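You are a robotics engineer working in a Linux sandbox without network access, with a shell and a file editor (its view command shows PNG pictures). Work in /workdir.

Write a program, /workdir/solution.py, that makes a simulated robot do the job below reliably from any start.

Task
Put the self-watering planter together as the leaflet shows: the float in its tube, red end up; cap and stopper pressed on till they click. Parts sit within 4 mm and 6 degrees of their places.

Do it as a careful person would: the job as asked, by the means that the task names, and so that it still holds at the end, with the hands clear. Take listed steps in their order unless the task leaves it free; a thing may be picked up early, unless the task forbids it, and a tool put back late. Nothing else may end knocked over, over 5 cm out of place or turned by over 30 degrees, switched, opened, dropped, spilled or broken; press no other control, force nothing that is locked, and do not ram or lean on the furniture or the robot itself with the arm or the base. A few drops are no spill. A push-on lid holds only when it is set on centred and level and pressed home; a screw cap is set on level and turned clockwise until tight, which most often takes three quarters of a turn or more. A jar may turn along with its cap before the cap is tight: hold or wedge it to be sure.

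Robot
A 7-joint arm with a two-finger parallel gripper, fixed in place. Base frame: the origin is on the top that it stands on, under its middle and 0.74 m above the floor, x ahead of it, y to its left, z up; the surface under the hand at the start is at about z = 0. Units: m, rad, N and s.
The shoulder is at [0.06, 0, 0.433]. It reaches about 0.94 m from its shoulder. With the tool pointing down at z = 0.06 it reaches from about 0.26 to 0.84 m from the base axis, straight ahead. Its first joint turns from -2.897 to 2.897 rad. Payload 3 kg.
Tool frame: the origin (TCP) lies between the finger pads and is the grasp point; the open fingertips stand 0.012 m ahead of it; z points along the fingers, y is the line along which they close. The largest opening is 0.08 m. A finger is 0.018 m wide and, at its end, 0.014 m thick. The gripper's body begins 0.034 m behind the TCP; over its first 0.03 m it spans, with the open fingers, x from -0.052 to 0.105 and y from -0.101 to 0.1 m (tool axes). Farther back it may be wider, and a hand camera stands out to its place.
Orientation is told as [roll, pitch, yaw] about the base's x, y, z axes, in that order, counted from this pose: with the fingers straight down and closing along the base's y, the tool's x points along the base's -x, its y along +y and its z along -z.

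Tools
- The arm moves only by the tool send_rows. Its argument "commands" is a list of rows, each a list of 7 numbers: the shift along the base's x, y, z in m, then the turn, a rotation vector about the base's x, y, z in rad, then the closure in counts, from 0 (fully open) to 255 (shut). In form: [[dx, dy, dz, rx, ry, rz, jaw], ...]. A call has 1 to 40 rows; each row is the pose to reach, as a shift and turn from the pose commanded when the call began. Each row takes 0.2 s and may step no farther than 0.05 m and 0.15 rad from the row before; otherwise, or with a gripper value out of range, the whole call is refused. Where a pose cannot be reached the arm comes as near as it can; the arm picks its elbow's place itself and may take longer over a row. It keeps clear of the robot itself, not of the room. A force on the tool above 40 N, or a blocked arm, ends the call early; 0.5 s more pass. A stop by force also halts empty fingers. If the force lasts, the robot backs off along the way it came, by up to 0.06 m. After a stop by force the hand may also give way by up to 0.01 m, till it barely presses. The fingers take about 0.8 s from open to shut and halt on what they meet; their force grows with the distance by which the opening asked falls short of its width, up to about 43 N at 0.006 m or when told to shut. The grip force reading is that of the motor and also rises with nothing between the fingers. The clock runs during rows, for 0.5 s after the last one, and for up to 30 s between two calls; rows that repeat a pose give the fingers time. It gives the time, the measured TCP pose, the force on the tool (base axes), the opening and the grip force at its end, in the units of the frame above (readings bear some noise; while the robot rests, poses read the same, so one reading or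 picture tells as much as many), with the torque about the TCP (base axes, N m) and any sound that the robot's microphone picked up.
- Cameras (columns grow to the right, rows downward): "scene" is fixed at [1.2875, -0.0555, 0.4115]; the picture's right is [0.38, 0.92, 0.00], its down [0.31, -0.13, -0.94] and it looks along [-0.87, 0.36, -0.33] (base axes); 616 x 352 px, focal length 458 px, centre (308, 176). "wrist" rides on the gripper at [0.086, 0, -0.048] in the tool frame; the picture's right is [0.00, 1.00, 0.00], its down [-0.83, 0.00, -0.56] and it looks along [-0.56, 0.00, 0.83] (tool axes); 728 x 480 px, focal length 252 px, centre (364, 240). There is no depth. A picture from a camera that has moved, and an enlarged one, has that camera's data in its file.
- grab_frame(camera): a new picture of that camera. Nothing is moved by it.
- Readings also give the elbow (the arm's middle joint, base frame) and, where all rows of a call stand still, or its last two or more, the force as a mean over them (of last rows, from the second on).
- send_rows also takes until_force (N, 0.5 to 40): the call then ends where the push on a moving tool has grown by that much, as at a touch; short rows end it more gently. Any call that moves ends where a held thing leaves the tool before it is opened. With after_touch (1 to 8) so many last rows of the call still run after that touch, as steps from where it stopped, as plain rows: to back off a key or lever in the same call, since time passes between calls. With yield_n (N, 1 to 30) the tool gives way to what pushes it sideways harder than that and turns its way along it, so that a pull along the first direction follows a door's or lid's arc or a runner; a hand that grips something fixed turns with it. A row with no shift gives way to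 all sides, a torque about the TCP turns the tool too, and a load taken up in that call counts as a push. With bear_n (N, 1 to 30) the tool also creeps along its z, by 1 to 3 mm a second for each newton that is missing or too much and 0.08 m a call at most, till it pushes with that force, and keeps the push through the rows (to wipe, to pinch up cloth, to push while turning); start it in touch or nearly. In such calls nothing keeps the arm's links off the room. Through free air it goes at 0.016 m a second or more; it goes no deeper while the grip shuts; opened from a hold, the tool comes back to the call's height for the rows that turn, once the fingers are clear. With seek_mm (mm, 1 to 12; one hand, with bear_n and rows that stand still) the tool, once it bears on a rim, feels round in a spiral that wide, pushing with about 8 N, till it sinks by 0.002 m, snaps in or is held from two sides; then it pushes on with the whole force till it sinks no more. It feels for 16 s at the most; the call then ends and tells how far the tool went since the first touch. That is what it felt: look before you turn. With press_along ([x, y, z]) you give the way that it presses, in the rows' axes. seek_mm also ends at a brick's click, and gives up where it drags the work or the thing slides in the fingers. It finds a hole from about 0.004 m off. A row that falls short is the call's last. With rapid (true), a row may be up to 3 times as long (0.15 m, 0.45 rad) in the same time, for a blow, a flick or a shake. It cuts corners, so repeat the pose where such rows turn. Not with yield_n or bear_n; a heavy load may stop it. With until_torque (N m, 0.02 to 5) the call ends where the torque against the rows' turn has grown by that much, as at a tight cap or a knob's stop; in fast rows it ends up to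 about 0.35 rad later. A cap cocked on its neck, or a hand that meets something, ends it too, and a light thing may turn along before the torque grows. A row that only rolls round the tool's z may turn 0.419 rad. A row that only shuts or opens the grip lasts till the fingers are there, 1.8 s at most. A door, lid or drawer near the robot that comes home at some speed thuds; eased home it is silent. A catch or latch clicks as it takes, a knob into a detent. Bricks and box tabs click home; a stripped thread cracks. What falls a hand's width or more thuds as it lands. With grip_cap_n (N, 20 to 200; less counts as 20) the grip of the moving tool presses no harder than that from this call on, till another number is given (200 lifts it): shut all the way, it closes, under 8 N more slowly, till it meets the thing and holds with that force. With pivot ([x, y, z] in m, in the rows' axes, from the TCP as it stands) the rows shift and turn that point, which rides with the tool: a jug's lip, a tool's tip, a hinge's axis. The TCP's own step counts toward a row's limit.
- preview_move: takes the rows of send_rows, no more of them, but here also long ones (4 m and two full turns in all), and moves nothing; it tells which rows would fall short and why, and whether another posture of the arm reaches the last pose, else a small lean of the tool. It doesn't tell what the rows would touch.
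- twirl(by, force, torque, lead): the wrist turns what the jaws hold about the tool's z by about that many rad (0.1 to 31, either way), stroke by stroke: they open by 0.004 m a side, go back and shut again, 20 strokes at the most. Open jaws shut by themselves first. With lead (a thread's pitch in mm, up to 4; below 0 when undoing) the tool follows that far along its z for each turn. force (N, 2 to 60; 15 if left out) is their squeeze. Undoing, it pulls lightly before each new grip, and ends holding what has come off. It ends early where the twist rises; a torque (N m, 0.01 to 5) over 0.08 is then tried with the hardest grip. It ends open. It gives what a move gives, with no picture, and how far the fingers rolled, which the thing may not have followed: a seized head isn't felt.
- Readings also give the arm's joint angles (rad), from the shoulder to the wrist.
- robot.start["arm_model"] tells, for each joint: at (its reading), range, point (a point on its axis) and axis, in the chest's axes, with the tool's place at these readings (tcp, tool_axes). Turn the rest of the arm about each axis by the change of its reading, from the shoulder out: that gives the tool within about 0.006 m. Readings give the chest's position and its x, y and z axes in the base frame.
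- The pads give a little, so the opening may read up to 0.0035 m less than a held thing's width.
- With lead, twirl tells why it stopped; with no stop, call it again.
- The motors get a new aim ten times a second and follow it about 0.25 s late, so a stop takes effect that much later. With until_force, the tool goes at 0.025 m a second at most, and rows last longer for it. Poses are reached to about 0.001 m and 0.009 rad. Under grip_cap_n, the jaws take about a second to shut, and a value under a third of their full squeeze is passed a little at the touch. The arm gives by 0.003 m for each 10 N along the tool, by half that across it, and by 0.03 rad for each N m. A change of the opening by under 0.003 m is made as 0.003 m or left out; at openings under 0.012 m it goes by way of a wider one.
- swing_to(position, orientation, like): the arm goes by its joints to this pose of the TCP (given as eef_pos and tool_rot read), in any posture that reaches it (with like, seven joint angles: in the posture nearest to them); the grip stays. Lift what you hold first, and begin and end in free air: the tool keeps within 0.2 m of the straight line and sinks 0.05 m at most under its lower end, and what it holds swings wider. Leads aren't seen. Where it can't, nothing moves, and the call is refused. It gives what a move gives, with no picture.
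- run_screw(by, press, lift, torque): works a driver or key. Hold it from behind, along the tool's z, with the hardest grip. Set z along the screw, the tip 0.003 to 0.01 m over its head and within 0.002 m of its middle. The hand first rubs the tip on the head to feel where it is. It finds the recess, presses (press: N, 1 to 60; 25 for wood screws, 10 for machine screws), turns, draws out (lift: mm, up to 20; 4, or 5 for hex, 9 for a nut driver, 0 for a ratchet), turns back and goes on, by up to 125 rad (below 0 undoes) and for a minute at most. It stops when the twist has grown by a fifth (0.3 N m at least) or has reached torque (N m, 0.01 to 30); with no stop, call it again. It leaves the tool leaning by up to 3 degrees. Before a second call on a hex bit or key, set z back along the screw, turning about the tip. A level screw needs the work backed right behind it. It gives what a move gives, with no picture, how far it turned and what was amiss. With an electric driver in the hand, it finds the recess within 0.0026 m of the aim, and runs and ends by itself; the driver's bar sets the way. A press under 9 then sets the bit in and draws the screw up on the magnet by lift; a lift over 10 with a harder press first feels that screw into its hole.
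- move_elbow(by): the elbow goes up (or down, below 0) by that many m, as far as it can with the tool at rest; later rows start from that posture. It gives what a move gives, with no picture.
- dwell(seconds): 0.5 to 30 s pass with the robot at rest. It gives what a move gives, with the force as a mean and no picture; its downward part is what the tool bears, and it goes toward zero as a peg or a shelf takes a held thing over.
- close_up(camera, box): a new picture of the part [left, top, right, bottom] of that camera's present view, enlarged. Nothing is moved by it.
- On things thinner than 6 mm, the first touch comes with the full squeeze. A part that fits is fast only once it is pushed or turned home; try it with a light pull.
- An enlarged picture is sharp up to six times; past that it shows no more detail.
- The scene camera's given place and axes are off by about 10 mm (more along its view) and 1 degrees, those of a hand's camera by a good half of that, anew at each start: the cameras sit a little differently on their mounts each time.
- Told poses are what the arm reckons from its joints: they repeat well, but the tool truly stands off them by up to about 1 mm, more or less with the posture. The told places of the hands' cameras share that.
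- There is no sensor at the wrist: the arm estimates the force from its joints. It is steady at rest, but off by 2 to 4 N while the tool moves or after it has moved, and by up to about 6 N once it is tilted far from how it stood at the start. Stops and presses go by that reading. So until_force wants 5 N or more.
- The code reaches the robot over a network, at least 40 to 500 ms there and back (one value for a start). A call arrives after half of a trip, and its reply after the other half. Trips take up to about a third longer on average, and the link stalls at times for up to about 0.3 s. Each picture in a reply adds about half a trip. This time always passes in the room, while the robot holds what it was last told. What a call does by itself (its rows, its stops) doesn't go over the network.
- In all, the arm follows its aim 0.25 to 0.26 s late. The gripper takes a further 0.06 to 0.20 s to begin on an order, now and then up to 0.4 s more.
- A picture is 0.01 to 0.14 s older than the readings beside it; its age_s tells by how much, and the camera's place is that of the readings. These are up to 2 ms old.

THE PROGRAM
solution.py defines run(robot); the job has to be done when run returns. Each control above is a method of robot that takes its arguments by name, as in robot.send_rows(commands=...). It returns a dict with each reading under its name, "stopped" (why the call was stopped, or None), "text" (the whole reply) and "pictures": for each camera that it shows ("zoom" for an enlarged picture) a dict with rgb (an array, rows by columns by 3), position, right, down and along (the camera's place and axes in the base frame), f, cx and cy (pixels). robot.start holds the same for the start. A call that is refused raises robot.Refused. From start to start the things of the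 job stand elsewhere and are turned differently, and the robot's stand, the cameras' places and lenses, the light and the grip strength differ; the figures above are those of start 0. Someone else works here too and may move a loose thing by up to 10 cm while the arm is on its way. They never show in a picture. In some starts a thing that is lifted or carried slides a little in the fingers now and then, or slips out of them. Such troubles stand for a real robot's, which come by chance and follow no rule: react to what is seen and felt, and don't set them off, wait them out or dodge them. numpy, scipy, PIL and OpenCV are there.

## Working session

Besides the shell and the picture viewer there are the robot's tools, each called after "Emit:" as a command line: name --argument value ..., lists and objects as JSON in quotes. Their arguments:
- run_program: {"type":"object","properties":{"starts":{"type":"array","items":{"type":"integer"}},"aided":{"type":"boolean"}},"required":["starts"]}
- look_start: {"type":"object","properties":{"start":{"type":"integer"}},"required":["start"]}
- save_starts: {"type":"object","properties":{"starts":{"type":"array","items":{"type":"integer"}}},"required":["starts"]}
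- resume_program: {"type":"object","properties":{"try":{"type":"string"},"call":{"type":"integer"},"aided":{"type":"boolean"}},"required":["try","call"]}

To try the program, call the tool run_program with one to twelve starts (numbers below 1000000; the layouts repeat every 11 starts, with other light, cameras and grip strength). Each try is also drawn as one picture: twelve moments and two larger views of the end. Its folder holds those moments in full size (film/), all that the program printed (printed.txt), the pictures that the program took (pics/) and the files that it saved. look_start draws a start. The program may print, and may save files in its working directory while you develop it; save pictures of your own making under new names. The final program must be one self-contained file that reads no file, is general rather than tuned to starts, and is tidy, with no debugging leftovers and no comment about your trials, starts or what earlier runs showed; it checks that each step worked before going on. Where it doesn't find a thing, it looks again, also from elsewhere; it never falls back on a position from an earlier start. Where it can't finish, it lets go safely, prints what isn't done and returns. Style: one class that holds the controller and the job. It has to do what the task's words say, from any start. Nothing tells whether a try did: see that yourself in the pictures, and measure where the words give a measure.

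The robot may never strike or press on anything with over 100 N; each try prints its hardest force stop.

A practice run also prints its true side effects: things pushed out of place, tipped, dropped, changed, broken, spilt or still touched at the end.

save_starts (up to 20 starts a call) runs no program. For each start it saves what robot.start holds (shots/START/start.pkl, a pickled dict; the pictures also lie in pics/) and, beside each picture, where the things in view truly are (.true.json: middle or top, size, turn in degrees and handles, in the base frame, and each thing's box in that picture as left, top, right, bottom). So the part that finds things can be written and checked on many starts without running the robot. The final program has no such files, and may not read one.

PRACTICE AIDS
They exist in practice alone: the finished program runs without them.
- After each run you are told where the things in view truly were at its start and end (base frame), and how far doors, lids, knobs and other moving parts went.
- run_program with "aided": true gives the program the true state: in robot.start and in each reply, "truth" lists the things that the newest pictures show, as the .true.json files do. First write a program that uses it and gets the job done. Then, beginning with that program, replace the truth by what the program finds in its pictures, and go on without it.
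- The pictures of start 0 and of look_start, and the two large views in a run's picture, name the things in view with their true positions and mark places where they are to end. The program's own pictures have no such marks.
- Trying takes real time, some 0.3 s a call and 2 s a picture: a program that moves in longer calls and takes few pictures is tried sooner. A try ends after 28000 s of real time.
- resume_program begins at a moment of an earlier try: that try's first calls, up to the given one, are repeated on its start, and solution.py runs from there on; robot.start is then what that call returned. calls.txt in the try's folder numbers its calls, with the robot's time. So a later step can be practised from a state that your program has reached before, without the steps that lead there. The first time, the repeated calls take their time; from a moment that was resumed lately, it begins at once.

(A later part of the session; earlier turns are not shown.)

```bash
cd /workdir; sed -n 1,520p src/d_job.py
```

```text
# ---------------------------------------------------------------- the job

POSE_SCALE = np.array([1, 1, 1, 0.15, 0.15, 0.15])
LEAST_RELEASE_COST = 1.0
FEELING_SPOTS = np.vstack([np.zeros(3), ring(0.0017, 0, count=6), ring(0.0033, 0, count=12)])


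def among(pose, poses):
    return any(norm((pose - other) * POSE_SCALE) < 0.04 for other in poses)


def thing(number, kind):
    """place is where it was last known to be; carrier is what it is built into."""
    return SimpleNamespace(number=number, part=kind, place=None, carrier=None, missing=True)


def seat(kind, carrier, offset, depth=0.0, drop=(0, 0), clicks=False, rest=np.eye(4)):
    """Where a part goes in its carrier's frame, how deep it goes in, and from how far above it may be let go.

    Without a carrier it is a place on the table, where the part is to lie as rest tells.
    """
    return SimpleNamespace(part=kind, carrier=carrier, offset=frame(offset), depth=depth, drop=drop, clicks=clicks,
                           rest=rest)


def seat_place(target, spin=0.0):
    place = target.offset @ upright(0, 0, 0, spin) @ target.rest
    return target.carrier.place @ place if target.carrier else place


def askew(place, target):
    """How far a part at a place is turned in its seat."""
    symmetry = target.carrier and target.part.symmetry
    return wrap(heading(place) - heading(seat_place(target)), symmetry) if symmetry else 0.0


class PlanterAssembler:
    def __init__(self, robot):
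        self.robot = robot
        self.reading = robot.start
        self.pose = self.measured_pose(None)
        self.jaw = 0.0
        self.clicked = False
        picture = robot.start['pictures']['wrist']
        self.gains = colour_cast(picture['rgb'])
        self.mount = np.eye(4)
        self.camera = np.linalg.inv(tool_frame(self.pose)) @ make_view(picture, 1, self.mount).told
        self.things = [thing(*entry) for entry in enumerate((TROUGH, DECK, STOPPER, CAP, FLOAT, BOARD, TUBE,
                                                             BASKET, BASKET, SEEDLING, SEEDLING))]
        self.trough, self.deck, self.stopper, self.cap, self.float, self.board, self.tube = self.things[:7]
        self.clutter = np.zeros((0, 3))
        self.row = np.eye(4)
        self.bumps = []
        self.lowest = 0.0
        self.held = None
        self.grasp = None
        self.width = None

    # ------------------------------------------------------------ moving

    def measured_pose(self, yaw):
        return pose_of(tool_frame(np.r_[self.reading['eef_pos'], self.reading['tool_rot'][::-1]]), yaw)

    def rows_to(self, poses):
        start, rows, before = tool_frame(self.pose), [], np.zeros(3)
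        for tool in map(tool_frame, poses):
            rotvec = Rotation.from_matrix(tool[:3, :3] @ start[:3, :3].T).as_rotvec()
            laps = [rotvec * (1 + lap * 2 * np.pi / (norm(rotvec) + 1e-9)) for lap in (0, -1, 1)]
            before = min(laps, key=lambda option: norm(option - before))
            rows.append([float(value) for value in (*(tool[:3, 3] - start[:3, 3]), *before, self.jaw)])
        return rows

    def send(self, poses, **options):
        """One call of rows; True where the hand got to the last pose, with its load if it had one."""
        self.reading = self.robot.send_rows(commands=self.rows_to(poses), **options)
        self.clicked |= any(sound in str(self.reading.get('heard')) for sound in ('snap', 'click'))
        self.pose = self.measured_pose(self.pose[3])
        arrived = not self.reading['stopped'] and norm((self.pose - poses[-1]) * POSE_SCALE) < 0.008
        if self.held and self.reading['finger_gap'] < 0.5 * self.width:
            self.held.place, self.held.missing, self.held = self.load_place(), True, None
            return False
        return arrived

    def move(self, poses, step=0.04, **options):
        """Goes through the poses, halting briefly at corners; False where it was stopped."""
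        legs = [self.pose, *poses]
        rows = []
        for index, (a, b) in enumerate(itertools.pairwise(legs)):
            rows += spread([a, b], step, 0.12)
            ahead = (legs[index + 2] - b)[:3] if index + 2 < len(legs) else (a - b)[:3]
            if ahead @ (b - a)[:3] < 0.7 * norm(ahead) * norm((b - a)[:3]):
                rows.append(b)
        while rows:
            count = min(40, int((np.cumsum(abs(np.diff([self.pose, *rows], axis=0))[:, 3:].sum(1)) < 2.8).sum()))
            if not self.send(rows[:count], **options):
                return False
            rows = rows[count:]
        return True

    def follow(self, route):
        """Takes a route through free air; where the arm meets something, it backs off and shuns that place."""
        path, load = spread([self.pose, *route], 0.01, 0.05), self.held
        if self.move(route, 0.02 if load else 0.045):
            return True
        if self.reading['stopped'] and self.held is load:
            index = int(np.argmin(norm((path - self.pose) * POSE_SCALE)))
            self.bumps.append(path[min(index + 2, len(path) - 1)])
            self.move([path[max(index - 6, 0)]], 0.02)
        return False

    def unwind(self):
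        """Where the wrist has rolled over or the shoulder leans far back, which bars most ways, swings the arm to rights.

        It does so in free air, well before the row if it can get there.
        """
        joints = self.reading['joint angles']
        if self.held or abs(joints[4]) < 1.6 and joints[1] > -0.7:
            return
        rests = {bearing: SHOULDER + turn(bearing * UP) @ [0.42, 0, -0.1] for bearing in np.arange(-0.9, 1, 0.3)}
        bearing = min(rests, key=lambda at: max(local(self.row, rests[at])[1], -0.2) + 0.01 * abs(at - azimuth(self.pose)))
        goals = (np.r_[swung(self.pose, to)[:2], max(self.pose[2], z), swung(self.pose, to)[3:]]
                 for to, z in ((bearing, 0.26), (bearing, 0.2), (bearing, 0.15), (azimuth(self.pose), 0.36)))
        route = next(filter(None, map(self.route_to, goals)), None)
        if route and self.follow(route):
            with contextlib.suppress(self.robot.Refused):
                self.reading = self.robot.swing_to(position=rests[bearing].tolist(), orientation=[0, 0, float(bearing)],
                                                   like=[float(bearing), *EASY_POSTURE])
            self.pose = self.measured_pose(None)

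    def creep(self, pose, step, force):
        """Goes toward a pose till it touches something; a stop counts only once a second start gets no farther."""
        load = self.held
        for attempt in range(4):
            before = self.pose
            if self.move([before, pose], step, until_force=force) or self.held is not load:
                return
            if attempt and norm((self.pose - before)[:3]) < 0.002 or norm((self.pose - pose)[:3]) < 0.005:
                return

    def grip(self, opening):
        self.jaw = float(255 * (1 - min(opening, 0.08) / 0.08))
        self.send([self.pose])

    def in_reach(self, poses):
        try:
            return not self.robot.preview_move(commands=self.rows_to(poses)).get('would fall short')
        except self.robot.Refused:
            return False

    def load_place(self):
        return tool_frame(self.pose) @ self.grasp

    # ------------------------------------------------------------ planning

    def strain(self, pose):
        """As strain, but out of bounds too where the wrist would touch something, or where the arm has met something."""
        wrist = balls([arm_joints(pose)[1]], WRIST_RADIUS)
        barred = norm(self.clutter - wrist[:, :3]).min(initial=wrist[0, 2]) < WRIST_RADIUS
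        if wrist[0, 2] < 0.14 + WRIST_RADIUS:
            barred |= any(distance(item.place, item.part.bounds, wrist, 0.06) < 0 for item in self.things
                          if not item.missing and item is not self.held)
        return strain(pose, self.row) + 2 * (barred or among(pose, self.bumps))

    def obstacles(self, without=(), near=None):
        points = np.vstack([ROBOT_SKIN] + [apply(item.place, item.part.skin) for item in self.things
                                           if not item.missing and item not in (*without, self.held)])
        points = np.vstack([balls(points, 0.0), balls(self.clutter, 0.015)])
        return points if near is None else points[norm(points[:, :3] - near[:3]) < 0.33]

    def bodies(self, opening, load=None):
        """load: (part, its frame in the tool's) of what the hand carries."""
        return hand_bodies(opening, self.camera) + ([(load[1], load[0].bounds)] if load else [])

    def ground(self, point):
        """The level of what lies under a point."""
        tops = [(self.board, 0.009)] + [(self.deck, 0.063)] * bool(self.deck.carrier)
        return max([0.0] + [level for item, level in tops if not item.missing
                            and (abs(local(item.place, point[:3])) < item.part.bounds[0, 1])[:2].all()])

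    def routes(self, start, goal, opening, load=None, without=()):
        """Ways between two poses, up, round and down, that keep clear of everything."""
        obstacles, hand, loaded = self.obstacles(without), self.bodies(opening), self.bodies(opening, load)
        least, bound = max(goal[2], self.lowest), max(1, self.strain(start) + 0.1)
        base = max(start[2], least)
        above, below = np.arange(base, max(base, 0.4) + 0.01, 0.015 if load else 0.03), np.arange(least, base - 0.03, 0.03)
        ceiling = next((z for z in np.arange(start[2], 0.5, 0.02)
                        if self.strain(np.r_[start[:2], z + 0.02, start[3:]]) >= bound), np.inf)
        for heights, detour in itertools.product((above, below), DETOURS):
            for height in heights:
                ends = [np.r_[pose[:2], height, pose[3:]] for pose in (start, goal)]
                middle = detour(*ends)
                ends[0][2] = min(height, ceiling)
                level = [ends[0], *middle, ends[1]]
                legs = (([ends[0], *level], loaded, 0.012), ([start, ends[0]], loaded if height < base else hand, -0.001),
                        ([ends[1], goal], loaded, -0.001))
                if all(self.strain(pose) < bound and clearance(pose, bodies, obstacles) > room
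                       for leg, bodies, room in legs for pose in spread(leg, 0.02, 0.15)):
                    yield [*level, goal]
                    break

    def route_to(self, goal, then=(), first=()):
        """A way to a pose, by those in first, after which the arm can also follow the poses in then; or None."""
        load = self.held and (self.held.part, self.grasp)
        routes = ([*first, *route] for route in self.routes([self.pose, *first][-1], goal, self.reading['finger_gap'], load))
        return next((route for route in routes if self.in_reach([*route, *then])), None)

    def low_way(self, goal):
        """Poses that take the load toward a goal at its present level, so that it would not fall far."""
        obstacles, bodies, ways = self.obstacles(), self.bodies(self.width, (self.held.part, self.grasp)), [[self.pose]]

        def free(pose):
            return self.strain(pose) < 0.8 and clearance(pose, bodies, obstacles) > 0.012

        for aside, angles in itertools.product((0, 0.05, 0.1, 0.15), (goal[3:], self.pose[3:])):
            ways.append([self.pose])
            for corner in (self.pose, np.r_[goal[:2], self.pose[2], angles]):
                leg = [ways[-1][-1], shifted(corner, -aside * self.row[:3, 1])]
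                ways[-1].append([leg[0], *itertools.takewhile(free, spread(leg, 0.02, 0.15))][-1])
        return min(ways, key=lambda way: norm((way[-1] - goal) * [1, 1, 0, 0.04, 0.04, 0.04]))[1:]

    def approaches(self, pose, bodies, obstacles, floor=True):
        """(clearance, direction) of the better of two ways to leave a pose: straight up, or back along the fingers."""
        least = clearance(pose, bodies, obstacles, 0.012, floor)
        if least < 0.001:
            return least, UP
        ways = []
        for way in (UP, -tool_frame(pose)[:3, 2]):
            ways.append((min(least, *(clearance(shifted(pose, way * back), bodies, obstacles, 0.012)
                                      for back in (0.012, 0.026, 0.04, 0.055, 0.07))), way))
            if ways[-1][0] > least - 0.001:
                break
        return max(ways, key=lambda entry: entry[0])

    def holds(self, item):
        """The ways to take a thing, each with a cost."""
        kind, found = item.part, []
        obstacles, others = (self.obstacles(without, item.place[:3, 3]) for without in ([], [item]))
        for hold in grips(kind, item.place, self.ground(apply(item.place, kind.middle))):
            effort = self.strain(hold.pose)
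            for spare in (0.018, 0.009) if effort < 1 else ():
                opening = min(hold.span + spare, 0.08)
                room, way = self.approaches(hold.pose, self.bodies(opening), obstacles)
                if room > 0.001:
                    room = clearance(hold.pose, self.bodies(opening), others, 0.012)
                    cost = (hold.cost + 3 * effort ** 2 + 30 * (0.018 - spare) + 0.012 / (room + 0.001)
                            + 0.1 * abs(hold.pose[3] - self.pose[3]))
                    found.append(SimpleNamespace(**{**vars(hold), 'cost': cost}, opening=opening, way=way, release=None,
                                                 hover=shifted(hold.pose, 0.055 * way)))
                    if room > 0.008:
                        break
        return found

    def releases(self, item, grasp, width, target, yaw):
        """The ways to put a thing that is held so into its seat, the cheapest first; yaw is the hand's before."""
        kind, found = item.part, []
        obstacles = self.obstacles([item], seat_place(target)[:3, 3])
        drops = np.linspace(*target.drop, min(int(np.ptp(target.drop) / 0.003), 6) + 1)
        for spin in np.arange(48) * np.pi / 24 if kind is not DECK or not target.carrier else [0]:
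            place = seat_place(target, spin)
            home = pose_of(place @ np.linalg.inv(grasp))
            if abs(home[4:]).max() > 1.2 or self.strain(home) > 1:
                continue
            if not target.carrier and distance(place, kind.bounds, obstacles) < 0.012:
                continue
            for drop, spare in itertools.product(drops, (0.018, 0.007) if kind is SEEDLING else (0.007,)):
                pose, bodies = shifted(home, drop * UP), self.bodies(width + spare)
                room = clearance(pose, bodies, obstacles, 0.012)
                if room > 0.0015:
                    own = [balls(apply(tool_frame(at) @ grasp, kind.skin), -0.001) for at in (pose, home)]
                    free, way = self.approaches(pose, bodies, np.vstack([obstacles, *own]))
                    if free > 0.001:
                        cost = (3 * self.strain(pose) ** 2 + 0.012 / (room + 0.001) + 100 * (drop - drops[0])
                                + 0.25 * abs(pose[3] - yaw) + 2 * (abs(askew(place, target)) > 0.1))
< truncated lines 276-290 >
            out = raised + [reach * np.cos(angle), reach * np.sin(angle), 0, swing, 0, 0]
            lift = [raised, out, shifted(out, 0.085 * UP)]
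            if all(self.strain(step) < 1 and clearance(step, loaded, obstacles) > room
                   for leg, room in ((lift[1:], 0.008), (lift[:2], 0.001)) for step in spread(leg, 0.015, 0.1)):
                return lift
        return None

    def plan(self, item, target, holds):
        """The cheapest hold with which the arm can take a thing to its seat, with the way there; or None."""
        holds, known, tries = [copy.copy(hold) for hold in holds], {}, 0
        while holds and tries < 30:
            hold = min(holds, key=lambda option: option.cost)
            if hold.release is None:
                key = tuple(hold.grasp[:3].round(3).flat)
                if key not in known:
                    known[key] = self.releases(item, hold.grasp, hold.width, target, hold.pose[3])
                if known[key]:
                    hold.release = known[key][0]
                    hold.cost += hold.release.cost - LEAST_RELEASE_COST
                    continue
            else:
                tries, hold.target = tries + 1, target
                if self.complete(item, hold):
                    return hold
                for other in holds:
                    other.cost += 1.5 * (norm((other.pose - hold.pose)[3:5] * [1, 2]) < 0.3)
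            holds = [other for other in holds if other is not hold]
        return None

    def complete(self, item, hold):
        """Finds the ways to a hold and from there to its release; False where the arm can't follow any."""
        hold.lift = self.way_out(item, hold)
        if hold.lift:
            onward = self.routes(hold.lift[-1], hold.release.hover, hold.width, (item.part, hold.grasp), [item])
            for hold.route, carry in zip(self.routes(self.pose, hold.hover, hold.opening), itertools.cycle(onward)):
                if self.in_reach([*hold.route, hold.pose, *hold.lift, *carry, hold.release.pose]):
                    return True
        return False

    def tow_paths(self, hole):
        """Ways to drag the lying deck by a hole toward a free place, first those that leave the least of the way."""
        place, bodies, others = self.deck.place, self.bodies(0.08), self.obstacles([self.deck])
        goals = np.reshape([target.offset[:2, 3] for target in self.free_seats(self.deck)], (-1, 2))
        robot_skin = cKDTree(ROBOT_SKIN)

        def judge(cell, path):
            where = apply(place, [hole, 0, 0])[:2] + 0.012 * cell[:2]
            pose = pose_of(tool_frame(hooked(*where, *0.12 * cell[2:])), path[-1].pose[3] if path else None)
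            deck = towed(path[-1].deck if path else place, hole, where)
            if not 0.3 < abs(pose[5]) < 0.65 or self.strain(pose) > 0.9 or clearance(pose, bodies, others[:0]) < 0.001:
                return None
            if robot_skin.query(arm_joints(pose)[1])[0] < 0.074 or path and climbs(pose, unit(np.r_[where - path[-1].where, 0])):
                return None
            room = clearance(pose, bodies, others, floor=False) if path else self.approaches(pose, bodies, others, False)[0]
            if room < 0.007 or distance(deck, DECK.bounds, others) < -0.006:
                return None
            left = norm(goals - where).min(initial=9)
            return left - 2 * room, SimpleNamespace(pose=pose, where=where, deck=deck, left=left)

        starts, paths = itertools.product([0], [0], range(52), range(-3, 4), (-5, -4, -3, 3, 4, 5)), []
        for path in best_first(starts, judge, 15000):
            paths.append(path)
            if path[-1].left < 0.04:
                break
        return sorted((path for path in paths if path[0].left - path[-1].left > 0.03), key=lambda path: path[-1].left)

    def plan_tow(self, hole):
        """The farthest way that the arm can drag the deck toward where the hand has room to take its neck; or None."""
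        bodies, others, barred = self.bodies(0.08), self.obstacles([self.deck]), []
        for path in self.tow_paths(hole):
            pose, *drag = (step.pose for step in path)
            if len(barred) > 15 or any(among(step.pose, barred) for step in path):
                continue
            (_, way), (room, back) = (self.approaches(at, bodies, others, False) for at in (pose, drag[-1]))
            if room < 0.007:
                continue
            hover, stages = shifted(pose, 0.055 * way), [pose, *drag[::4], drag[-1]]
            route = self.route_to(hover, stages)
            if route:
                return SimpleNamespace(pose=pose, hover=hover, route=route, lift=drag, way=back, opening=0.08, target=None,
                                       spot=[hole, 0, 0], trail=[step.deck for step in path], whole=path[-1].left < 0.04)
            route = self.route_to(hover, [pose])
            barred.append(next((stage for count, stage in enumerate(stages, 1)
                                if not (route and self.in_reach(route + stages[:count]))), pose))
        return None

    def plan_shove(self, item):
        """A way to push a lying thing into the open with the shut fingers, along its axis if it can be; or None."""
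        skin, bodies = apply(item.place, item.part.skin), self.bodies(0)
        everything, others = (self.obstacles(without, item.place[:3, 3]) for without in ([], [item]))
        floor = self.ground(skin.mean(0))
        walls = others[others[:, 2] > floor + 0.005]
        around, tight = cKDTree(walls[:, :2]), min(distance(item.place, item.part.bounds, walls), 0) - 0.004
        ways = []
        for angle in np.arctan2(item.place[1, 2], item.place[0, 2]) + np.arange(12) * np.pi / 6:
            way, best = turn(angle * UP)[:, 0], (0, 0)
            for reach in np.arange(0.01, 0.13, 0.01):
                if distance(frame(reach * way) @ item.place, item.part.bounds, walls) < tight:
                    break
                room = np.quantile(around.query((skin + reach * way)[:, :2])[0], 0.8)
                far = max(0, norm((skin.mean(0) + reach * way - SHOULDER)[:2]) - 0.62)
                best = max(best, (0.3 + min(room, 0.09) - 0.1 * reach - far, reach))
            if best[1] > 0.015:
                ways.append((best[0] + 0.05 * abs(way @ item.place[:3, 2]) ** 4, best[1] + 0.006, way))
        for _, reach, way in sorted(ways, key=lambda entry: -entry[0]):
            options = []
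            for angles in itertools.product(np.arange(24) * np.pi / 12, (0, 0.3, -0.3, 0.6), (0, 0.3, -0.3)):
                pose = pose_of(tool_frame(shoving(skin, way, floor, *angles)))
                path = spread([pose, shifted(pose, reach * way)], 0.02, 1)
                if max(self.strain(pose), self.strain(path[-1])) < 1:
                    room, back = self.approaches(pose, bodies, everything)
                    if room > 0.001 and all(clearance(step, bodies, others, 0.012) > 0.001 for step in path):
                        options.append((self.strain(pose) + abs(pose[4:]).sum() + 0.005 / room, pose, path[-1], back))
            for _, pose, end, back in sorted(options, key=lambda option: option[0])[:10]:
                room, out = self.approaches(end, bodies, others)
                route = room > 0.001 and self.route_to(shifted(pose, 0.055 * back), [pose, end])
                if route:
                    return SimpleNamespace(pose=pose, hover=route[-1], route=route, lift=[end], way=out, opening=0,
                                           target=None, spot=item.part.middle,
                                           trail=[item.place, frame((reach - 0.006) * way) @ item.place])
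        return None

    def plans(self, item, target):
        """Holds for a thing: to take it to its seat, if one is given, else to bring it to where it can be taken better."""
        holds, asides = self.holds(item), [] if item.carrier else self.free_seats(item)
        if tilt(item.place) > 0.5:
            yield from (self.plan(item, aside, holds) for aside in asides if tilt(aside.rest) < 0.1)
        direct = target and self.plan(item, target, holds)
        cramped = item is self.deck and item.place[2, 3] < 0.003 and not (direct and direct.cost < 7)
        whole, partial = itertools.tee(filter(None, map(self.plan_tow, (GAUGE_HOLE, BASKET_HOLES[1]) if cramped else ())))
        yield from (tow for tow in whole if tow.whole)
        yield direct
        yield from partial
        yield from (self.plan(item, aside, holds) for aside in asides if tilt(item.place) < 0.5 or tilt(aside.rest) > 0.1)

    def hindrances(self, item):
        """The loose things that are in the way of a thing's grips, first those that bar the most."""
        loose = [other for other in self.things if other.part.stances and not other.carrier and not other.missing]
        fixed = self.obstacles(loose, item.place[:3, 3])
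        holds = [(hold.pose, self.bodies(hold.span + 0.009))
                 for hold in grips(item.part, item.place, self.ground(apply(item.place, item.part.middle)))]
        holds = [hold for hold in holds if self.strain(hold[0]) < 1 and self.approaches(*hold, fixed)[0] > 0.001]
        counts = [sum(self.approaches(*hold, balls(apply(other.place, other.part.skin), 0.0))[0] < 0.002 for hold in holds)
                  if other is not item and norm(other.place[:3, 3] - item.place[:3, 3]) < 0.2 else 0 for other in loose]
        return [loose[index] for index in np.argsort(counts)[::-1] if counts[index]]

    def free_seats(self, item):
        """Places on the bare table before the row to put a thing down: nearer to upright if it can be, else as it lay."""
        around = cKDTree(self.obstacles([item])[:, :2])
        middle = local(self.row, self.trough.place[:3, 3])[0]
        points = [apply(self.row, [middle + along, -0.19, 0]) for along in np.arange(-0.3, 0.5, 0.025)]
        points = sorted((point for point in points if around.query(point[:2])[0] > 0.085),
                        key=lambda point: abs(norm((point - SHOULDER)[:2]) - 0.47))
        points = points[:1] + [point for point in points if norm(point - points[0]) > 0.07][:1]
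        rests = [np.eye(4)]
        if tilt(item.place) > 2.3:
            rests = [on_side(item.part, side) for side in (1, -1)] + [laid(item.part, angle) for angle in (1.9, -1.9)]
        if tilt(item.place) > 0.3:
            rests.append(grounded(item.part, canonical(item.part, item.place)[:3, :3]))
        return [seat(item.part, None, point, 0.01, (0, 0.009), rest=rest) for rest in rests for point in points]

    # ------------------------------------------------------------ looking

    def look(self, around=None):
        """A picture of the wrist camera, enlarged to the given points if there are any."""
        tool = tool_frame(self.pose)
        if around is None:
            picture = self.robot.grab_frame(camera='wrist')['pictures']['wrist']
        else:
            whole = self.robot.start['pictures']['wrist']
            size = np.array(whole['rgb'].shape[1::-1])
            pixels = project(SimpleNamespace(eye=tool @ self.camera @ self.mount, f=whole['f'], centre=size / 2), around)
            low, high = np.clip(pixels.min(0) - 25, 0, size - 120), np.clip(pixels.max(0) + 25, 120, size)
            picture = self.robot.close_up(camera='wrist', box=[int(edge) for edge in (*low, *high)])['pictures']['zoom']
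        view = make_view(picture, self.gains, self.mount)
        view.tool = tool
        covers = [(tool, finger_boxes(self.reading['finger_gap'])), (np.eye(4), [MOUNTING_PLATE, POLE])]
        return screened(view, covers + [(self.board.place, [RACK])] * (not self.board.missing))

    def hover_over(self, point, range_, yaw=None, lean=0.4):
        """Brings the camera to look at a point from about that far; that lean of the hand looks straight down."""
        self.unwind()
        sight = self.camera[:3, :3] @ np.array([0, -0.2, 0.98])
        obstacles, options = self.obstacles(), []
        bodies = self.bodies(0.08, self.held and (self.held.part, self.grasp))
        for angles in itertools.product(np.arange(24) * np.pi / 12, (0.4, 0.2, 0.0, -0.2, -0.4, 0.6)):
            tool = tool_frame(np.array([0, 0, 0, *angles, 0]))
            tool[:3, 3] = point[:3] - apply(tool, self.camera[:3, 3] + range_ * sight)
            tool[2, 3] = max(tool[2, 3], self.lowest)
            pose = pose_of(tool)
            if self.strain(pose) < 0.8 and clearance(pose, bodies, obstacles, 0.04) > 0.03:
                turning = 0.25 * abs(pose[3] - self.pose[3]) if yaw is None else abs(wrap(pose[3] - yaw))
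                options.append((2 * abs(pose[4] - lean) + self.strain(pose) + turning, pose))
        routes = (self.route_to(pose) for _, pose in sorted(options, key=lambda option: option[0])[:12])
        route = next(filter(None, routes), None)
        return route is not None and self.follow(route)

    def candidates(self, view, item, rests, near, radius):
        """(support, place) of what resembles a thing in a view and is no other thing, the best first."""
        others = [other.place[:3, 3] for other in self.things
                  if other is not item and other.part is item.part and not other.missing]
        found = detect(view, item.part, rests, near, radius, self.ground if item.part.size[0] < 0.1 else lambda point: 0.0)
        return [(quality, place) for quality, place in found if all(norm(other - place[:3, 3]) > 0.025 for other in others)]

    def adopt(self, view, item, near, radius):
        """Searches a view for a standing thing that isn't where it was, or hasn't been seen yet."""
        kind = item.part
        for quality, place in self.candidates(view, item, standing(kind), near, radius)[:1]:
            if quality > kind.sure:
                item.place = settled(view, kind, place, self.ground(place[:3, 3]) if kind.size[0] < 0.1 else 0.0)
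                item.missing = False
                return True
        return False

    def confirm(self, view, item, slack=0.0):
        """The place near its last one, or slack farther, at which a view shows a loose thing; or None."""
        give = (0.005, 0.005, 0, 0, 0, 0.1 if item.part.symmetry or tilt(item.place) > 0.5 else 0)
        shifts = np.vstack([np.zeros(3), ring(slack, 0, count=6 * bool(slack))])
        fits = [align([view], item.part, frame(shift) @ item.place, give) for shift in shifts]
        quality = np.array([support(view, item.part, fit) for fit in fits])
        best = np.argmax(quality - 0.05 * shifts.any(1))
        return fits[best] if quality[best] > 0.6 * item.part.sure else None

    def refresh(self, view, wanted):
        """Measures the wanted thing, and follows the other loose things that were moved; False where it isn't shown."""
        shown = False
        for item in self.things:
            if item.carrier or item is self.held or item.part in (TROUGH, BOARD):
                continue
            if item.place is None:
```

```bash
cd /workdir; sed -n 274,292p src/d_job.py; echo ......; sed -n 520,988p src/d_job.py
```

```text
                        cost = (3 * self.strain(pose) ** 2 + 0.012 / (room + 0.001) + 100 * (drop - drops[0])
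                                + 0.25 * abs(pose[3] - yaw) + 2 * (abs(askew(place, target)) > 0.1))
                        found.append(SimpleNamespace(pose=pose, way=way, spin=spin, drop=drop, opening=width + spare,
                                                     hover=shifted(home, (target.depth + 0.025) * UP), cost=cost))
                        break
        return sorted(found, key=lambda release: release.cost)

    def way_out(self, item, hold):
        """Poses that lift a grasped thing, out from under the robot's plate if need be; or None."""
        pose = hold.pose
        if item.part is not DECK:
            return [shifted(pose, 0.04 * UP)]
        obstacles, loaded = self.obstacles([item], pose), self.bodies(hold.width, (item.part, hold.grasp))
        raised = shifted(pose, 0.014 * UP)
        if norm(self.trough.place[:2, 3] - pose[:2]) < 0.1:
            return [shifted(pose, 0.05 * UP)]
        for reach, swing, angle in itertools.product(np.arange(0, 0.13, 0.015), (0, -0.4, 0.4), np.arange(12) * np.pi / 6):
            out = raised + [reach * np.cos(angle), reach * np.sin(angle), 0, swing, 0, 0]
            lift = [raised, out, shifted(out, 0.085 * UP)]
......
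            if item.place is None:
                self.adopt(view, item, view.eye[:3, 3], 0.25)
            elif norm(item.place[:3, 3] - view.eye[:3, 3]) < 0.45 and outline(view, item.part, item.place).share > 0.4:
                place = None if item.missing else self.confirm(view, item, 0.005 * (item is wanted))
                if place is not None and item is wanted:
                    item.place, shown = place, True
                elif place is None and (item.missing or contrast(view, item.part, item.place)[0] < 0.1):
                    adopted = item.part is not TUBE and self.adopt(view, item, item.place[:3, 3], 0.13)
                    shown |= adopted and item is wanted
        return shown

    def stations(self):
        """Points of the table to look at: along the line of work that the scene camera shows, then all in reach."""
        picture = self.robot.grab_frame(camera='scene')['pictures']['scene']
        view = make_view(picture, colour_cast(picture['rgb']), np.eye(4))
        troughs = detect(view, TROUGH, standing(TROUGH), SHOULDER, 0.8)
        trough = troughs[0][1] if troughs else upright(*self.pose[:2], 0, azimuth(self.pose) + np.pi / 2)
        boards = [found for side in (-0.3, 0.3)
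                  for found in detect(view, BOARD, standing(BOARD), apply(trough, [side, 0, 0]), 0.12)]
        quality, board = max(boards, key=lambda found: found[0], default=(0, None))
        self.set_row(board if quality > BOARD.sure else trough, 0.02)
        along = self.row[:3, 0] * np.sign(self.row[:3, 0] @ (trough[:3, 3] - SHOULDER))
        yield from (trough[:3, 3] * [1, 1, 0] + side * along for side in (0, -0.3, 0.3))
        grid = [SHOULDER * [1, 1, 0] + turn(angle * UP)[:, 0] * radius
                for angle in np.arange(-2.2, 2.3, 0.55) for radius in (0.38, 0.65)]
        yield from sorted(grid, key=lambda point: norm(point - trough[:3, 3]))[:9]

    def set_row(self, place, margin=0.0):
        place = upright(*place[:2, 3], 0, heading(place) + np.pi * (local(place, SHOULDER)[1] > 0))
        self.row = place @ frame((0, -margin, 0))

    def survey(self):
        """Finds all things and what stands around them, and calibrates the camera on the way."""
        self.grip(0.08)
        pairs, views, sides = [], [], [1.6, 3.1]
        for count, point in enumerate(self.stations(), 1):
            self.lowest = 0.3
            if self.hover_over(point, 0.42):
                first = self.look()
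                aside = [shifted(self.pose, side * tool_frame(self.pose)[:3, 1]) for side in (0.04, -0.04)]
                self.follow([min(aside, key=lambda pose: self.strain(pose) + local(self.row, pose[:3])[1])])
                pairs.append((first, self.look()))
                views += pairs[-1]
                self.study(views, first)
            self.lowest = 0.0
            if count < 3:
                continue
            self.clutter = self.unexplained(pairs)
            for yaw in list(sides) if count == 3 or not self.board.missing else ():
                point = point if self.board.missing else self.board.place[:3, 3]
                if self.hover_over(point, 0.3, azimuth(point) + yaw):
                    if not self.board.missing:
                        sides.remove(yaw)
                    views.append(self.look())
                    self.study(views, views[-1])
                    self.clutter = self.unexplained(pairs)
            if not any(item.missing for item in self.things):
                return

    def study(self, views, view):
        """Looks for the things still missing in a new view, and fits the camera's mount to all that is known."""
        for item in self.things:
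            if item.missing and item.part not in (BOARD, TUBE):
                self.adopt(view, item, view.eye[:3, 3], 0.35)
        if self.board.missing and not self.float.missing and self.adopt(view, self.board, self.float.place[:3, 3], 0.15):
            self.board.place = min((self.board.place @ upright(0, 0, 0, flip) for flip in (0, np.pi)),
                                   key=lambda place: norm(apply(place, RACK[0]) - self.float.place[:3, 3]))
        if not self.board.missing:
            self.set_row(self.board.place)
            if self.tube.missing:
                self.tube.place = self.board.place @ frame(TUBE_SOCKET)
                self.tube.missing = self.confirm(view, self.tube) is None
        known = [(item, [other for other in views if norm(other.eye[:3, 3] - item.place[:3, 3]) < 0.55] or [view])
                 for item in self.things if not item.missing]
        for item, near in known:
            if item.part not in (TROUGH, BOARD, DECK):
                level = self.ground(item.place[:3, 3])
                item.place = settled(near[-1], item.part, item.place, min(level, 0.009))
        sightings = [entry for entry in known if entry[0].part in (DECK, STOPPER, CAP, BASKET) or len(known) < 5]
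        if sightings:
            self.mount = calibrate(sightings, self.mount)
        for other in views:
            other.eye = other.told @ self.mount
        for item, near in known:
            item.place = align(near, item.part, item.place, (0.01, 0.01, 0, 0, 0, 0.05 * bool(item.part.symmetry)), 0.008)

    def unexplained(self, pairs):
        """The raised points in pairs of views that belong to no known thing, each with a column down to the table."""
        points = np.vstack([np.zeros((0, 3))] + [raised_points(*pair) for pair in pairs])
        known = np.vstack([ROBOT_SKIN] + [apply(item.place, item.part.skin) for item in self.things if not item.missing])
        points = points[cKDTree(known[:, :2]).query(points[:, :2])[0] > 0.04]
        columns = [points[points[:, 2] > drop] - drop * UP for drop in np.arange(0, 0.4, 0.025)]
        return np.unique(np.round(np.vstack(columns) / 0.012), axis=0) * 0.012

    def find(self, item):
        """Looks for a loose thing, however it lies: from above its last place, then from round about."""
        if item.place is None:
            self.survey()
            return not item.missing
        kind, last = item.part, apply(item.place, item.part.middle) * [1, 1, 0]
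        rested = apply(item.place, kind.skin)[:, 2].min() < self.ground(last) + 0.005
        item.missing, self.lowest, finds, tried = True, 0.16, [], []
        self.grip(0.08)
        for shift in ((0, 0), (0, -0.16), (0.16, 0), (-0.16, 0), (0, 0.1), (0.24, -0.22), (-0.24, -0.22)):
            point = last + self.row[:3, :2] @ shift
            if not self.hover_over(point, 0.3):
                continue
            view = self.look_for(item)
            hints = [(quality, place, apply(place, kind.middle)) for rests in (standing(kind), *fallen(kind))
                     for quality, place in self.candidates(view, item, rests, point, 0.2)]
            if rested and not tried:
                place = align([view], kind, item.place, (0.005, 0.005, 0, 0, 0, 0.1 * bool(kind.symmetry)), 0.006)
                hints += [(support(view, kind, place), place, apply(place, kind.middle))]
            hints = sorted((hint for hint in hints if hint[0] > 0.4 * kind.sure and all(norm(hint[2] - spot) > 0.02 for spot in tried)),
                           key=lambda hint: -hint[0])
            if hints:
                point = hints[0][2]
                places = [turned_like(place, item.place) if kind.holes else place
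                          for _, place, middle in hints if norm(middle - point) < 0.05]
                finds.append(locate([view, *self.side_views(item, point)], kind, places, self.ground))
                tried.append(point)
                if finds[-1][0] > 0.85 * kind.sure:
                    break
        quality, place = max(finds, key=lambda find: find[0], default=(0, None))
        if quality > 0.6 * kind.sure:
            item.place, item.missing = place, False
        self.lowest = 0.0
        return not item.missing

    def look_for(self, item, around=None):
        """A picture in which no other thing passes for this one."""
        others = [(other.part.seated if other.carrier else other.part, other.place) for other in self.things
                  if other is not item and not other.missing]
        return blinded(self.look(around), {colour for _, colour in item.part.solids} & COLOURS.keys(), others)

    def side_views(self, item, point):
        """Two near pictures of a point, from different sides."""
        around = point + CUBE * (0.035 + item.part.bounds[0, 1].max()) * [1, 1, 0.3]
        yaws = sorted(azimuth(point) + np.array([-0.2, 1.8]), key=lambda yaw: abs(yaw - self.pose[3]))
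        return [self.look_for(item, around) for yaw in yaws if self.hover_over(point, 0.22, yaw, 0.0)]

    def find_planter(self):
        """Measures the trough from above, by its deck once that is in; it looks farther where it was moved."""
        base = self.deck if self.deck.carrier else self.trough
        looks = base.part.seated
        for range_, yaw in ((0.25, None), (0.34, heading(base.place)), (0.3, heading(base.place) + np.pi)):
            if not self.hover_over(np.r_[base.place[:2, 3], 0.07], range_, yaw, max(self.pose[4], 0) if self.held else 0.4):
                continue
            view = self.uncovered(self.look())
            place = align([view], looks, base.place, (0.005, 0.005, 0, 0, 0, 0.03))
            found = [(support(view, looks, place), place)]
            if found[0][0] < 0.7:
                level = base.place[2, 3]
                found += [(quality, settled(view, looks, place, level)) for quality, place in
                          detect(view, looks, standing(looks), base.place[:3, 3], 0.14, lambda point: level)]
            quality, place = max(found, key=lambda entry: entry[0])
            if quality > 0.5:
                place = turned_like(place, base.place)
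                if base is self.trough and not self.held and self.hover_over(place[:3, 3] + 0.07 * UP, 0.25, self.pose[3] + np.pi):
                    place = align([view, self.look()], looks, place, (0.005, 0.005, 0, 0, 0, 0.03))
                if not self.held or norm(place[:3, 3] - base.place[:3, 3]) > 0.004:
                    self.shift_assembly(self.trough, place @ np.linalg.inv(base.place) @ self.trough.place)
                return True
        return False

    def uncovered(self, view):
        """The view, knowing what the load and the things built into the deck hide of it."""
        covers = [(item.place, item.part.bounds) for item in self.things if item.carrier and item is not self.deck]
        return screened(view, covers + ([(self.load_place(), self.held.part.bounds)] if self.held else []))

    def shift_assembly(self, base, place):
        """Puts a thing at a new place, along with all that is built into it."""
        change = place @ np.linalg.inv(base.place)
        for item in self.things:
            if item.carrier is base:
                self.shift_assembly(item, change @ item.place)
        base.place = place

    def sight_planter(self, view):
        """False where a view tells that the planter was moved; once the deck is in, its place is refined as well."""
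        view = self.uncovered(view)
        if not self.deck.carrier:
            return outline(view, TROUGH, self.trough.place).share < 0.15 or contrast(view, TROUGH, self.trough.place)[0] > 0.12
        place = align([view], DECK.seated, self.deck.place, (0.004, 0.004, 0, 0, 0, 0.02))
        line = outline(view, DECK.seated, place)
        seen = len(line.points) > 20 and support(view, DECK.seated, place) > 0.35 * min(1, line.share / 0.6)
        if seen and self.pose[4] > -0.55:
            self.shift_assembly(self.deck, place)
        return seen or support(view, TROUGH, align([view], TROUGH, self.trough.place, (0.002, 0.002, 0, 0, 0, 0.01))) > 0.4

    def sight_load(self, view):
        """Measures how the held thing lies: it may slide and swing between the pads, and turn about its own axis."""
        kind, tool, place = self.held.part, tool_frame(self.pose), self.load_place()
        forward = np.cross(tool[:3, 1], place[:3, 2])
        pivot = frame(tool[:3, 3], np.stack([forward, np.cross(place[:3, 2], forward), place[:3, 2]], 1))
        give = (0.001, 0.0004, 0.002, 0, 0.03, 0.03 * bool(kind.symmetry))
        fits = [align([view], kind, place, give, reach, pivot) for reach in (0.003, 0.012)]
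        quality = [support(view, kind, fit) for fit in fits]
        self.grasp = np.linalg.inv(tool) @ fits[int(quality[1] > quality[0] + 0.08)]

    # ------------------------------------------------------------ handling

    def pick(self, item, plans):
        """Takes a thing, or drags it, by the first hold that plans gives for it; returns that hold, or None."""
        doubted = None
        for _ in range(7):
            if item.missing and not self.find(item):
                return None
            self.unwind()
            hold, planned = next(filter(None, plans(item)), None), item.place
            if hold is None:
                return None
            self.grip(hold.opening)
            if not self.follow(hold.route):
                continue
            found_twice = doubted is not None and norm(doubted[:3, 3] - planned[:3, 3]) < 0.005
            if not self.refresh(self.look(), item) and not found_twice:
                item.missing, doubted = True, planned
                continue
            change = motion(item.part, planned, item.place)
            if hold.target is None:
                change = frame(apply(item.place, hold.spot) - apply(planned, hold.spot))
            hover, pose, *lift = (pose_of(change @ tool_frame(step), step[3])
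                                  for step in (hold.hover, hold.pose, *hold.lift))
            room = self.approaches(pose, self.bodies(hold.opening), self.obstacles(near=pose))[0]
            if norm((pose - hold.pose) * POSE_SCALE) > 0.012 or room < 0.0005 or not self.follow([hover]):
                continue
            if self.descend(pose):
                if hold.target is None:
                    self.drag(item, lift, hold)
                    return hold
                if (found_twice or self.between_fingers(item)) and self.close_on(item, hold, pose):
                    self.move(lift, 0.012)
                    return hold
            item.missing, doubted = True, planned
            self.let_go(hold.opening, hold.way)
        return None

    def drag(self, item, path, hold):
        """Takes a lying thing along with the fingertips, which are in or behind it, for as long as it gives way."""
        poses, index = np.array([self.pose, *path]), 0
        while index < len(path):
            self.move(path[index:], 0.005, until_force=10)
            before, index = index, np.argmin(norm((poses - self.pose) * POSE_SCALE))
            if index < before + 2:
                break
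        shift = (self.pose - [hold.pose, *hold.lift][index])[:3] * [1, 1, 0]
        item.place, item.missing = frame(shift) @ hold.trail[index], True
        self.let_go(hold.opening, hold.way)

    def descend(self, pose):
        self.creep(pose, 0.004, 7)
        return norm((self.pose - pose) * POSE_SCALE) < 0.004

    def between_fingers(self, item):
        view = self.look()
        place = align([view], item.part, item.place, (0.002, 0.002, 0, 0, 0, 0.02 * bool(item.part.symmetry)), 0.003)
        return norm(place[:3, 3] - item.place[:3, 3]) < 0.004 and (
            contrast(view, item.part, place)[0] > 0.08 or support(view, item.part, place) > 0.3)

    def close_on(self, item, hold, pose):
        """Shuts the fingers on a thing, near the pose of a hold; False where they didn't get it."""
        self.grip(0)
        if abs(self.reading['finger_gap'] + 0.0015 - hold.width) > 0.005:
            return False
        self.held, self.width = item, hold.width
        self.grasp = frame(local(tool_frame(self.pose), pose[:3]) * [1, 0, 1]) @ hold.grasp
        item.place = tool_frame(pose) @ hold.grasp
        return True

    def twist(self, item, target):
        """Turns a seated thing on the spot, from above, till it stands as the leaflet shows; False where it can't."""
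        angle, options = -askew(item.place, target), []
        obstacles = self.obstacles([item], item.place[:3, 3])
        for hold in self.holds(item):
            poses, bodies = spread([hold.pose, hold.pose + [0, 0, 0, angle, 0, 0]], 1, 0.1), self.bodies(hold.width)
            room = min(clearance(pose, bodies, obstacles, 0.012) for pose in poses)
            if abs(hold.pose[4:]).max() < 0.3 and room > 0.001 and self.strain(poses[-1]) < 1:
                options.append((hold.cost + 0.012 / room, hold, poses[-1]))
        for _, hold, end in sorted(options, key=lambda option: option[0])[:8]:
            route = self.route_to(hold.hover, [hold.pose, end])
            if route:
                self.grip(hold.opening)
                if self.follow(route) and self.descend(hold.pose) and self.close_on(item, hold, hold.pose):
                    self.move([end], until_force=10)
                    item.place = upright(*item.place[:3, 3], heading(item.place) + self.pose[3] - hold.pose[3])
                self.let_go(hold.width + 0.007, hold.way)
                return True
        return False

    def insert(self, target):
        """Lowers the held thing into its seat and lets go of it there; False where it is still in the hand or lost."""
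        item, carrier, sought, rounds = self.held, target.carrier, False, [7, len(FEELING_SPOTS)]
        for _ in range(6):
            release = self.bring_over(target)
            if not self.held or not rounds:
                return False
            if release is None:
                continue
            around = [apply(self.load_place(), corners(item.part.bounds))]
            around += [apply(self.trough.place, corners(TROUGH.bounds))] if carrier else []
            view = self.look(np.vstack(around))
            self.sight_load(view)
            if carrier and not self.sight_planter(view) and not sought:
                sought = True
                self.find_planter()
                continue
            places = [seat_place(target, release.spin + flip) for flip in (0, item.part.symmetry)]
            place = max(places, key=lambda option: np.trace(option @ np.linalg.inv(self.load_place())))
            home = pose_of(place @ np.linalg.inv(self.grasp), self.pose[3])
            if norm((home - release.pose)[3:]) > 0.15:
                continue
            if self.lower(target, home, release.drop, FEELING_SPOTS[:rounds.pop(0) if carrier else 1]):
                item.place = frame((self.pose - home)[:3] * [1, 1, 0]) @ place
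                self.let_go(release.opening, release.way)
                return True
            if self.held:
                self.move([np.r_[self.pose[:2], max(self.pose[2], release.hover[2]), self.pose[3:]]], 0.01)
        return False

    def bring_over(self, target):
        """Carries the held thing to just over its seat; returns the release that it is ready for."""
        releases = self.releases(self.held, self.grasp, self.width, target, self.pose[3])[:8] if self.held else []
        for release in releases:
            route = (self.route_to(release.hover, [release.pose], self.low_way(release.hover))
                     or self.route_to(release.hover, [release.pose]))
            if route:
                return release if self.follow(route) else None
        return None

    def lower(self, target, home, drop, spots):
        """Feels for the seat at spots round the aim; True once the load is home, or as near as it is to be let go."""
        self.clicked = False
        for spot in spots:
            aim = shifted(home, spot)
            above = shifted(aim, (target.depth + 0.004) * UP)
            level = max(self.pose[2], above[2])
            way = [np.r_[self.pose[:2], level, self.pose[3:]], np.r_[above[:2], level, above[3:]], above]
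            if not self.move(way, 0.01, until_force=15):
                return False
            self.creep(shifted(aim, (drop or -0.003) * UP), 0.0025, 6)
            short = self.pose[2] - home[2] - drop
            if not self.held or short < (0.003 if target.carrier and not target.clicks else 0.005):
                return bool(self.held) and (not target.clicks or self.press(home[2]))
        return False

    def press(self, level):
        """Pushes the load down ever harder till it clicks, then takes the force off."""
        for force in (12, 20, 30):
            if self.held and not self.clicked:
                self.move([np.r_[self.pose[:2], level - 0.002 - 0.0004 * force, self.pose[3:]]], 0.001, until_force=force)
                if self.reading['wrist_force'][2] > 5:
                    self.send([shifted(self.pose, 0.0003 * self.reading['wrist_force'][2] * UP)])
        return bool(self.held) and self.clicked

    def let_go(self, opening, way):
        self.held = None
        self.grip(opening)
        self.move([shifted(self.pose, way * back) for back in (0.02, 0.065)], 0.012)

    def put_aside(self):
        """Frees the hand: on the bare table if it can, else by lowering its load till it touches."""
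        item = self.held
        for target in self.free_seats(item) if item else ():
            if self.held and self.insert(target):
                item.missing = True
        if self.held:
            self.move([shifted(self.pose, -apply(self.load_place(), item.part.skin)[:, 2].min() * UP)], 0.005, until_force=6)
        if self.held:
            item.place, item.missing = self.load_place(), True
            self.let_go(self.width + 0.018, UP)

    def inspect(self, item, target):
        """Whether a thing is in its seat, as seen from where the hand is, or else from above."""
        looks, place = item.part.seated, seat_place(target)
        for attempt in range(3):
            if attempt and not self.hover_over(apply(place, item.part.bounds[0].sum(0) * UP), 0.17,
                                               self.pose[3] + np.pi / 2 * (attempt - 1), 0.4 / attempt):
                continue
            view = self.look()
            spins = np.arange(12) * np.pi / 12 if item.part is SEEDLING else [0]
            start = max((item.place @ upright(0, 0, 0, spin) for spin in spins),
                        key=lambda spun: contrast(view, looks, spun)[0])
            fit = align([view], looks, start, (0.002, 0.002, 0.0005, 0, 0, 0.1 * bool(looks.symmetry)), 0.003)
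            if support(view, looks, fit) > 0.35 and norm(fit[:3, 3] - place[:3, 3]) < 0.005:
                item.place = right_way([view], looks, fit) if looks.symmetry else item.place
                return item is not self.deck or abs(askew(item.place, target)) < 1
        if self.find(item) and norm(item.place[:3, 3] - place[:3, 3]) > 0.005:
            return False
        item.place, item.missing = place, False
        return True

    def make_room(self, item):
        """Puts aside a thing that keeps the hand from this one, or else pushes it into the open; False where it can't."""
        if item.missing:
            return False
        for other in self.hindrances(item):
            if self.pick(other, lambda it: self.plans(it, None)):
                self.put_aside()
                return True
        return bool(self.pick(item, lambda it: [self.plan_shove(it)]))

    def build_in(self, target):
        """One step of the leaflet: returns the thing that sits in the seat after it, or None."""
        loose = [other for other in self.things if other.part is target.part and not other.carrier]
        item, failed, misses = None, [], 0
        for _ in range(14):
            item = item or min(loose, key=lambda other: (failed.count(other), other.missing or norm(other.place[:2, 3])))
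            hold = self.pick(item, lambda it: self.plans(it, target))
            if hold is None:
                if all(other in [*failed, item] for other in loose) and not self.make_room(item) and item in failed:
                    break
                failed, item = [*failed, item], None
                continue
            if self.held and self.insert(hold.target):
                item.missing = hold.target is not target
                if not item.missing and self.inspect(item, target) and self.straighten(item, target):
                    item.carrier = target.carrier
                    return item
            misses += bool(self.held)
            self.put_aside()
            if misses == 4:
                break
            if hold.target is target:
                self.find_planter()
        return None

    def straighten(self, item, target):
        """Gives a seated seedling the turn that the leaflet shows; False where it is out of its seat after that."""
        for _ in range(3):
            if item.part is not SEEDLING or abs(askew(item.place, target)) < 0.07 or not self.twist(item, target):
                break
            if not self.inspect(item, target):
                return False
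        return True

    def assemble(self):
        """Takes the steps of the leaflet in their order, as far as they work; returns those that are left undone."""
        steps = [seat(DECK, self.trough, (0, 0, 0.058), 0.012),
                 seat(STOPPER, self.deck, (0, 0, 0.015), 0.009, clicks=True),
                 seat(TUBE, self.deck, (GAUGE_HOLE, 0, -0.0485), 0.0535),
                 seat(FLOAT, self.tube, (0, 0, 0.004), 0.1, (0.027, 0.045)),
                 seat(CAP, self.tube, (0, 0, 0.094), 0.01, clicks=True),
                 *(seat(BASKET, self.deck, (x, 0, -0.03), 0.035, (0, 0.003)) for x in BASKET_HOLES)]
        while steps:
            item = self.build_in(steps[0])
            if item is None:
                break
            if abs(askew(item.place, steps.pop(0))) > 0.1:
                print(f'Not done: a {item.part.name} is in its place, but is turned askew.')
            if item.part is BASKET:
                item.place = self.deck.place @ frame(local(self.deck.place, item.place[:3, 3]))
                steps.append(seat(SEEDLING, item, (0, 0, 0.004), 0.042, (0, 0.0045)))
        return steps

    def run(self):
        self.survey()
        if self.trough.missing or not self.find_planter():
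            print('Not done: the trough was not found, so nothing is assembled.')
            return
        if not self.board.missing and local(self.trough.place, self.board.place[:3, 3])[0] < 0:
            self.trough.place = self.trough.place @ upright(0, 0, 0, np.pi)
        for step in self.assemble()[:1]:
            print(f'Not done: the {step.part.name} is not in its place, nor is what follows it in the leaflet.')
        self.hover_over(self.trough.place[:3, 3], 0.36)


def run(robot):
    PlanterAssembler(robot).run()
```

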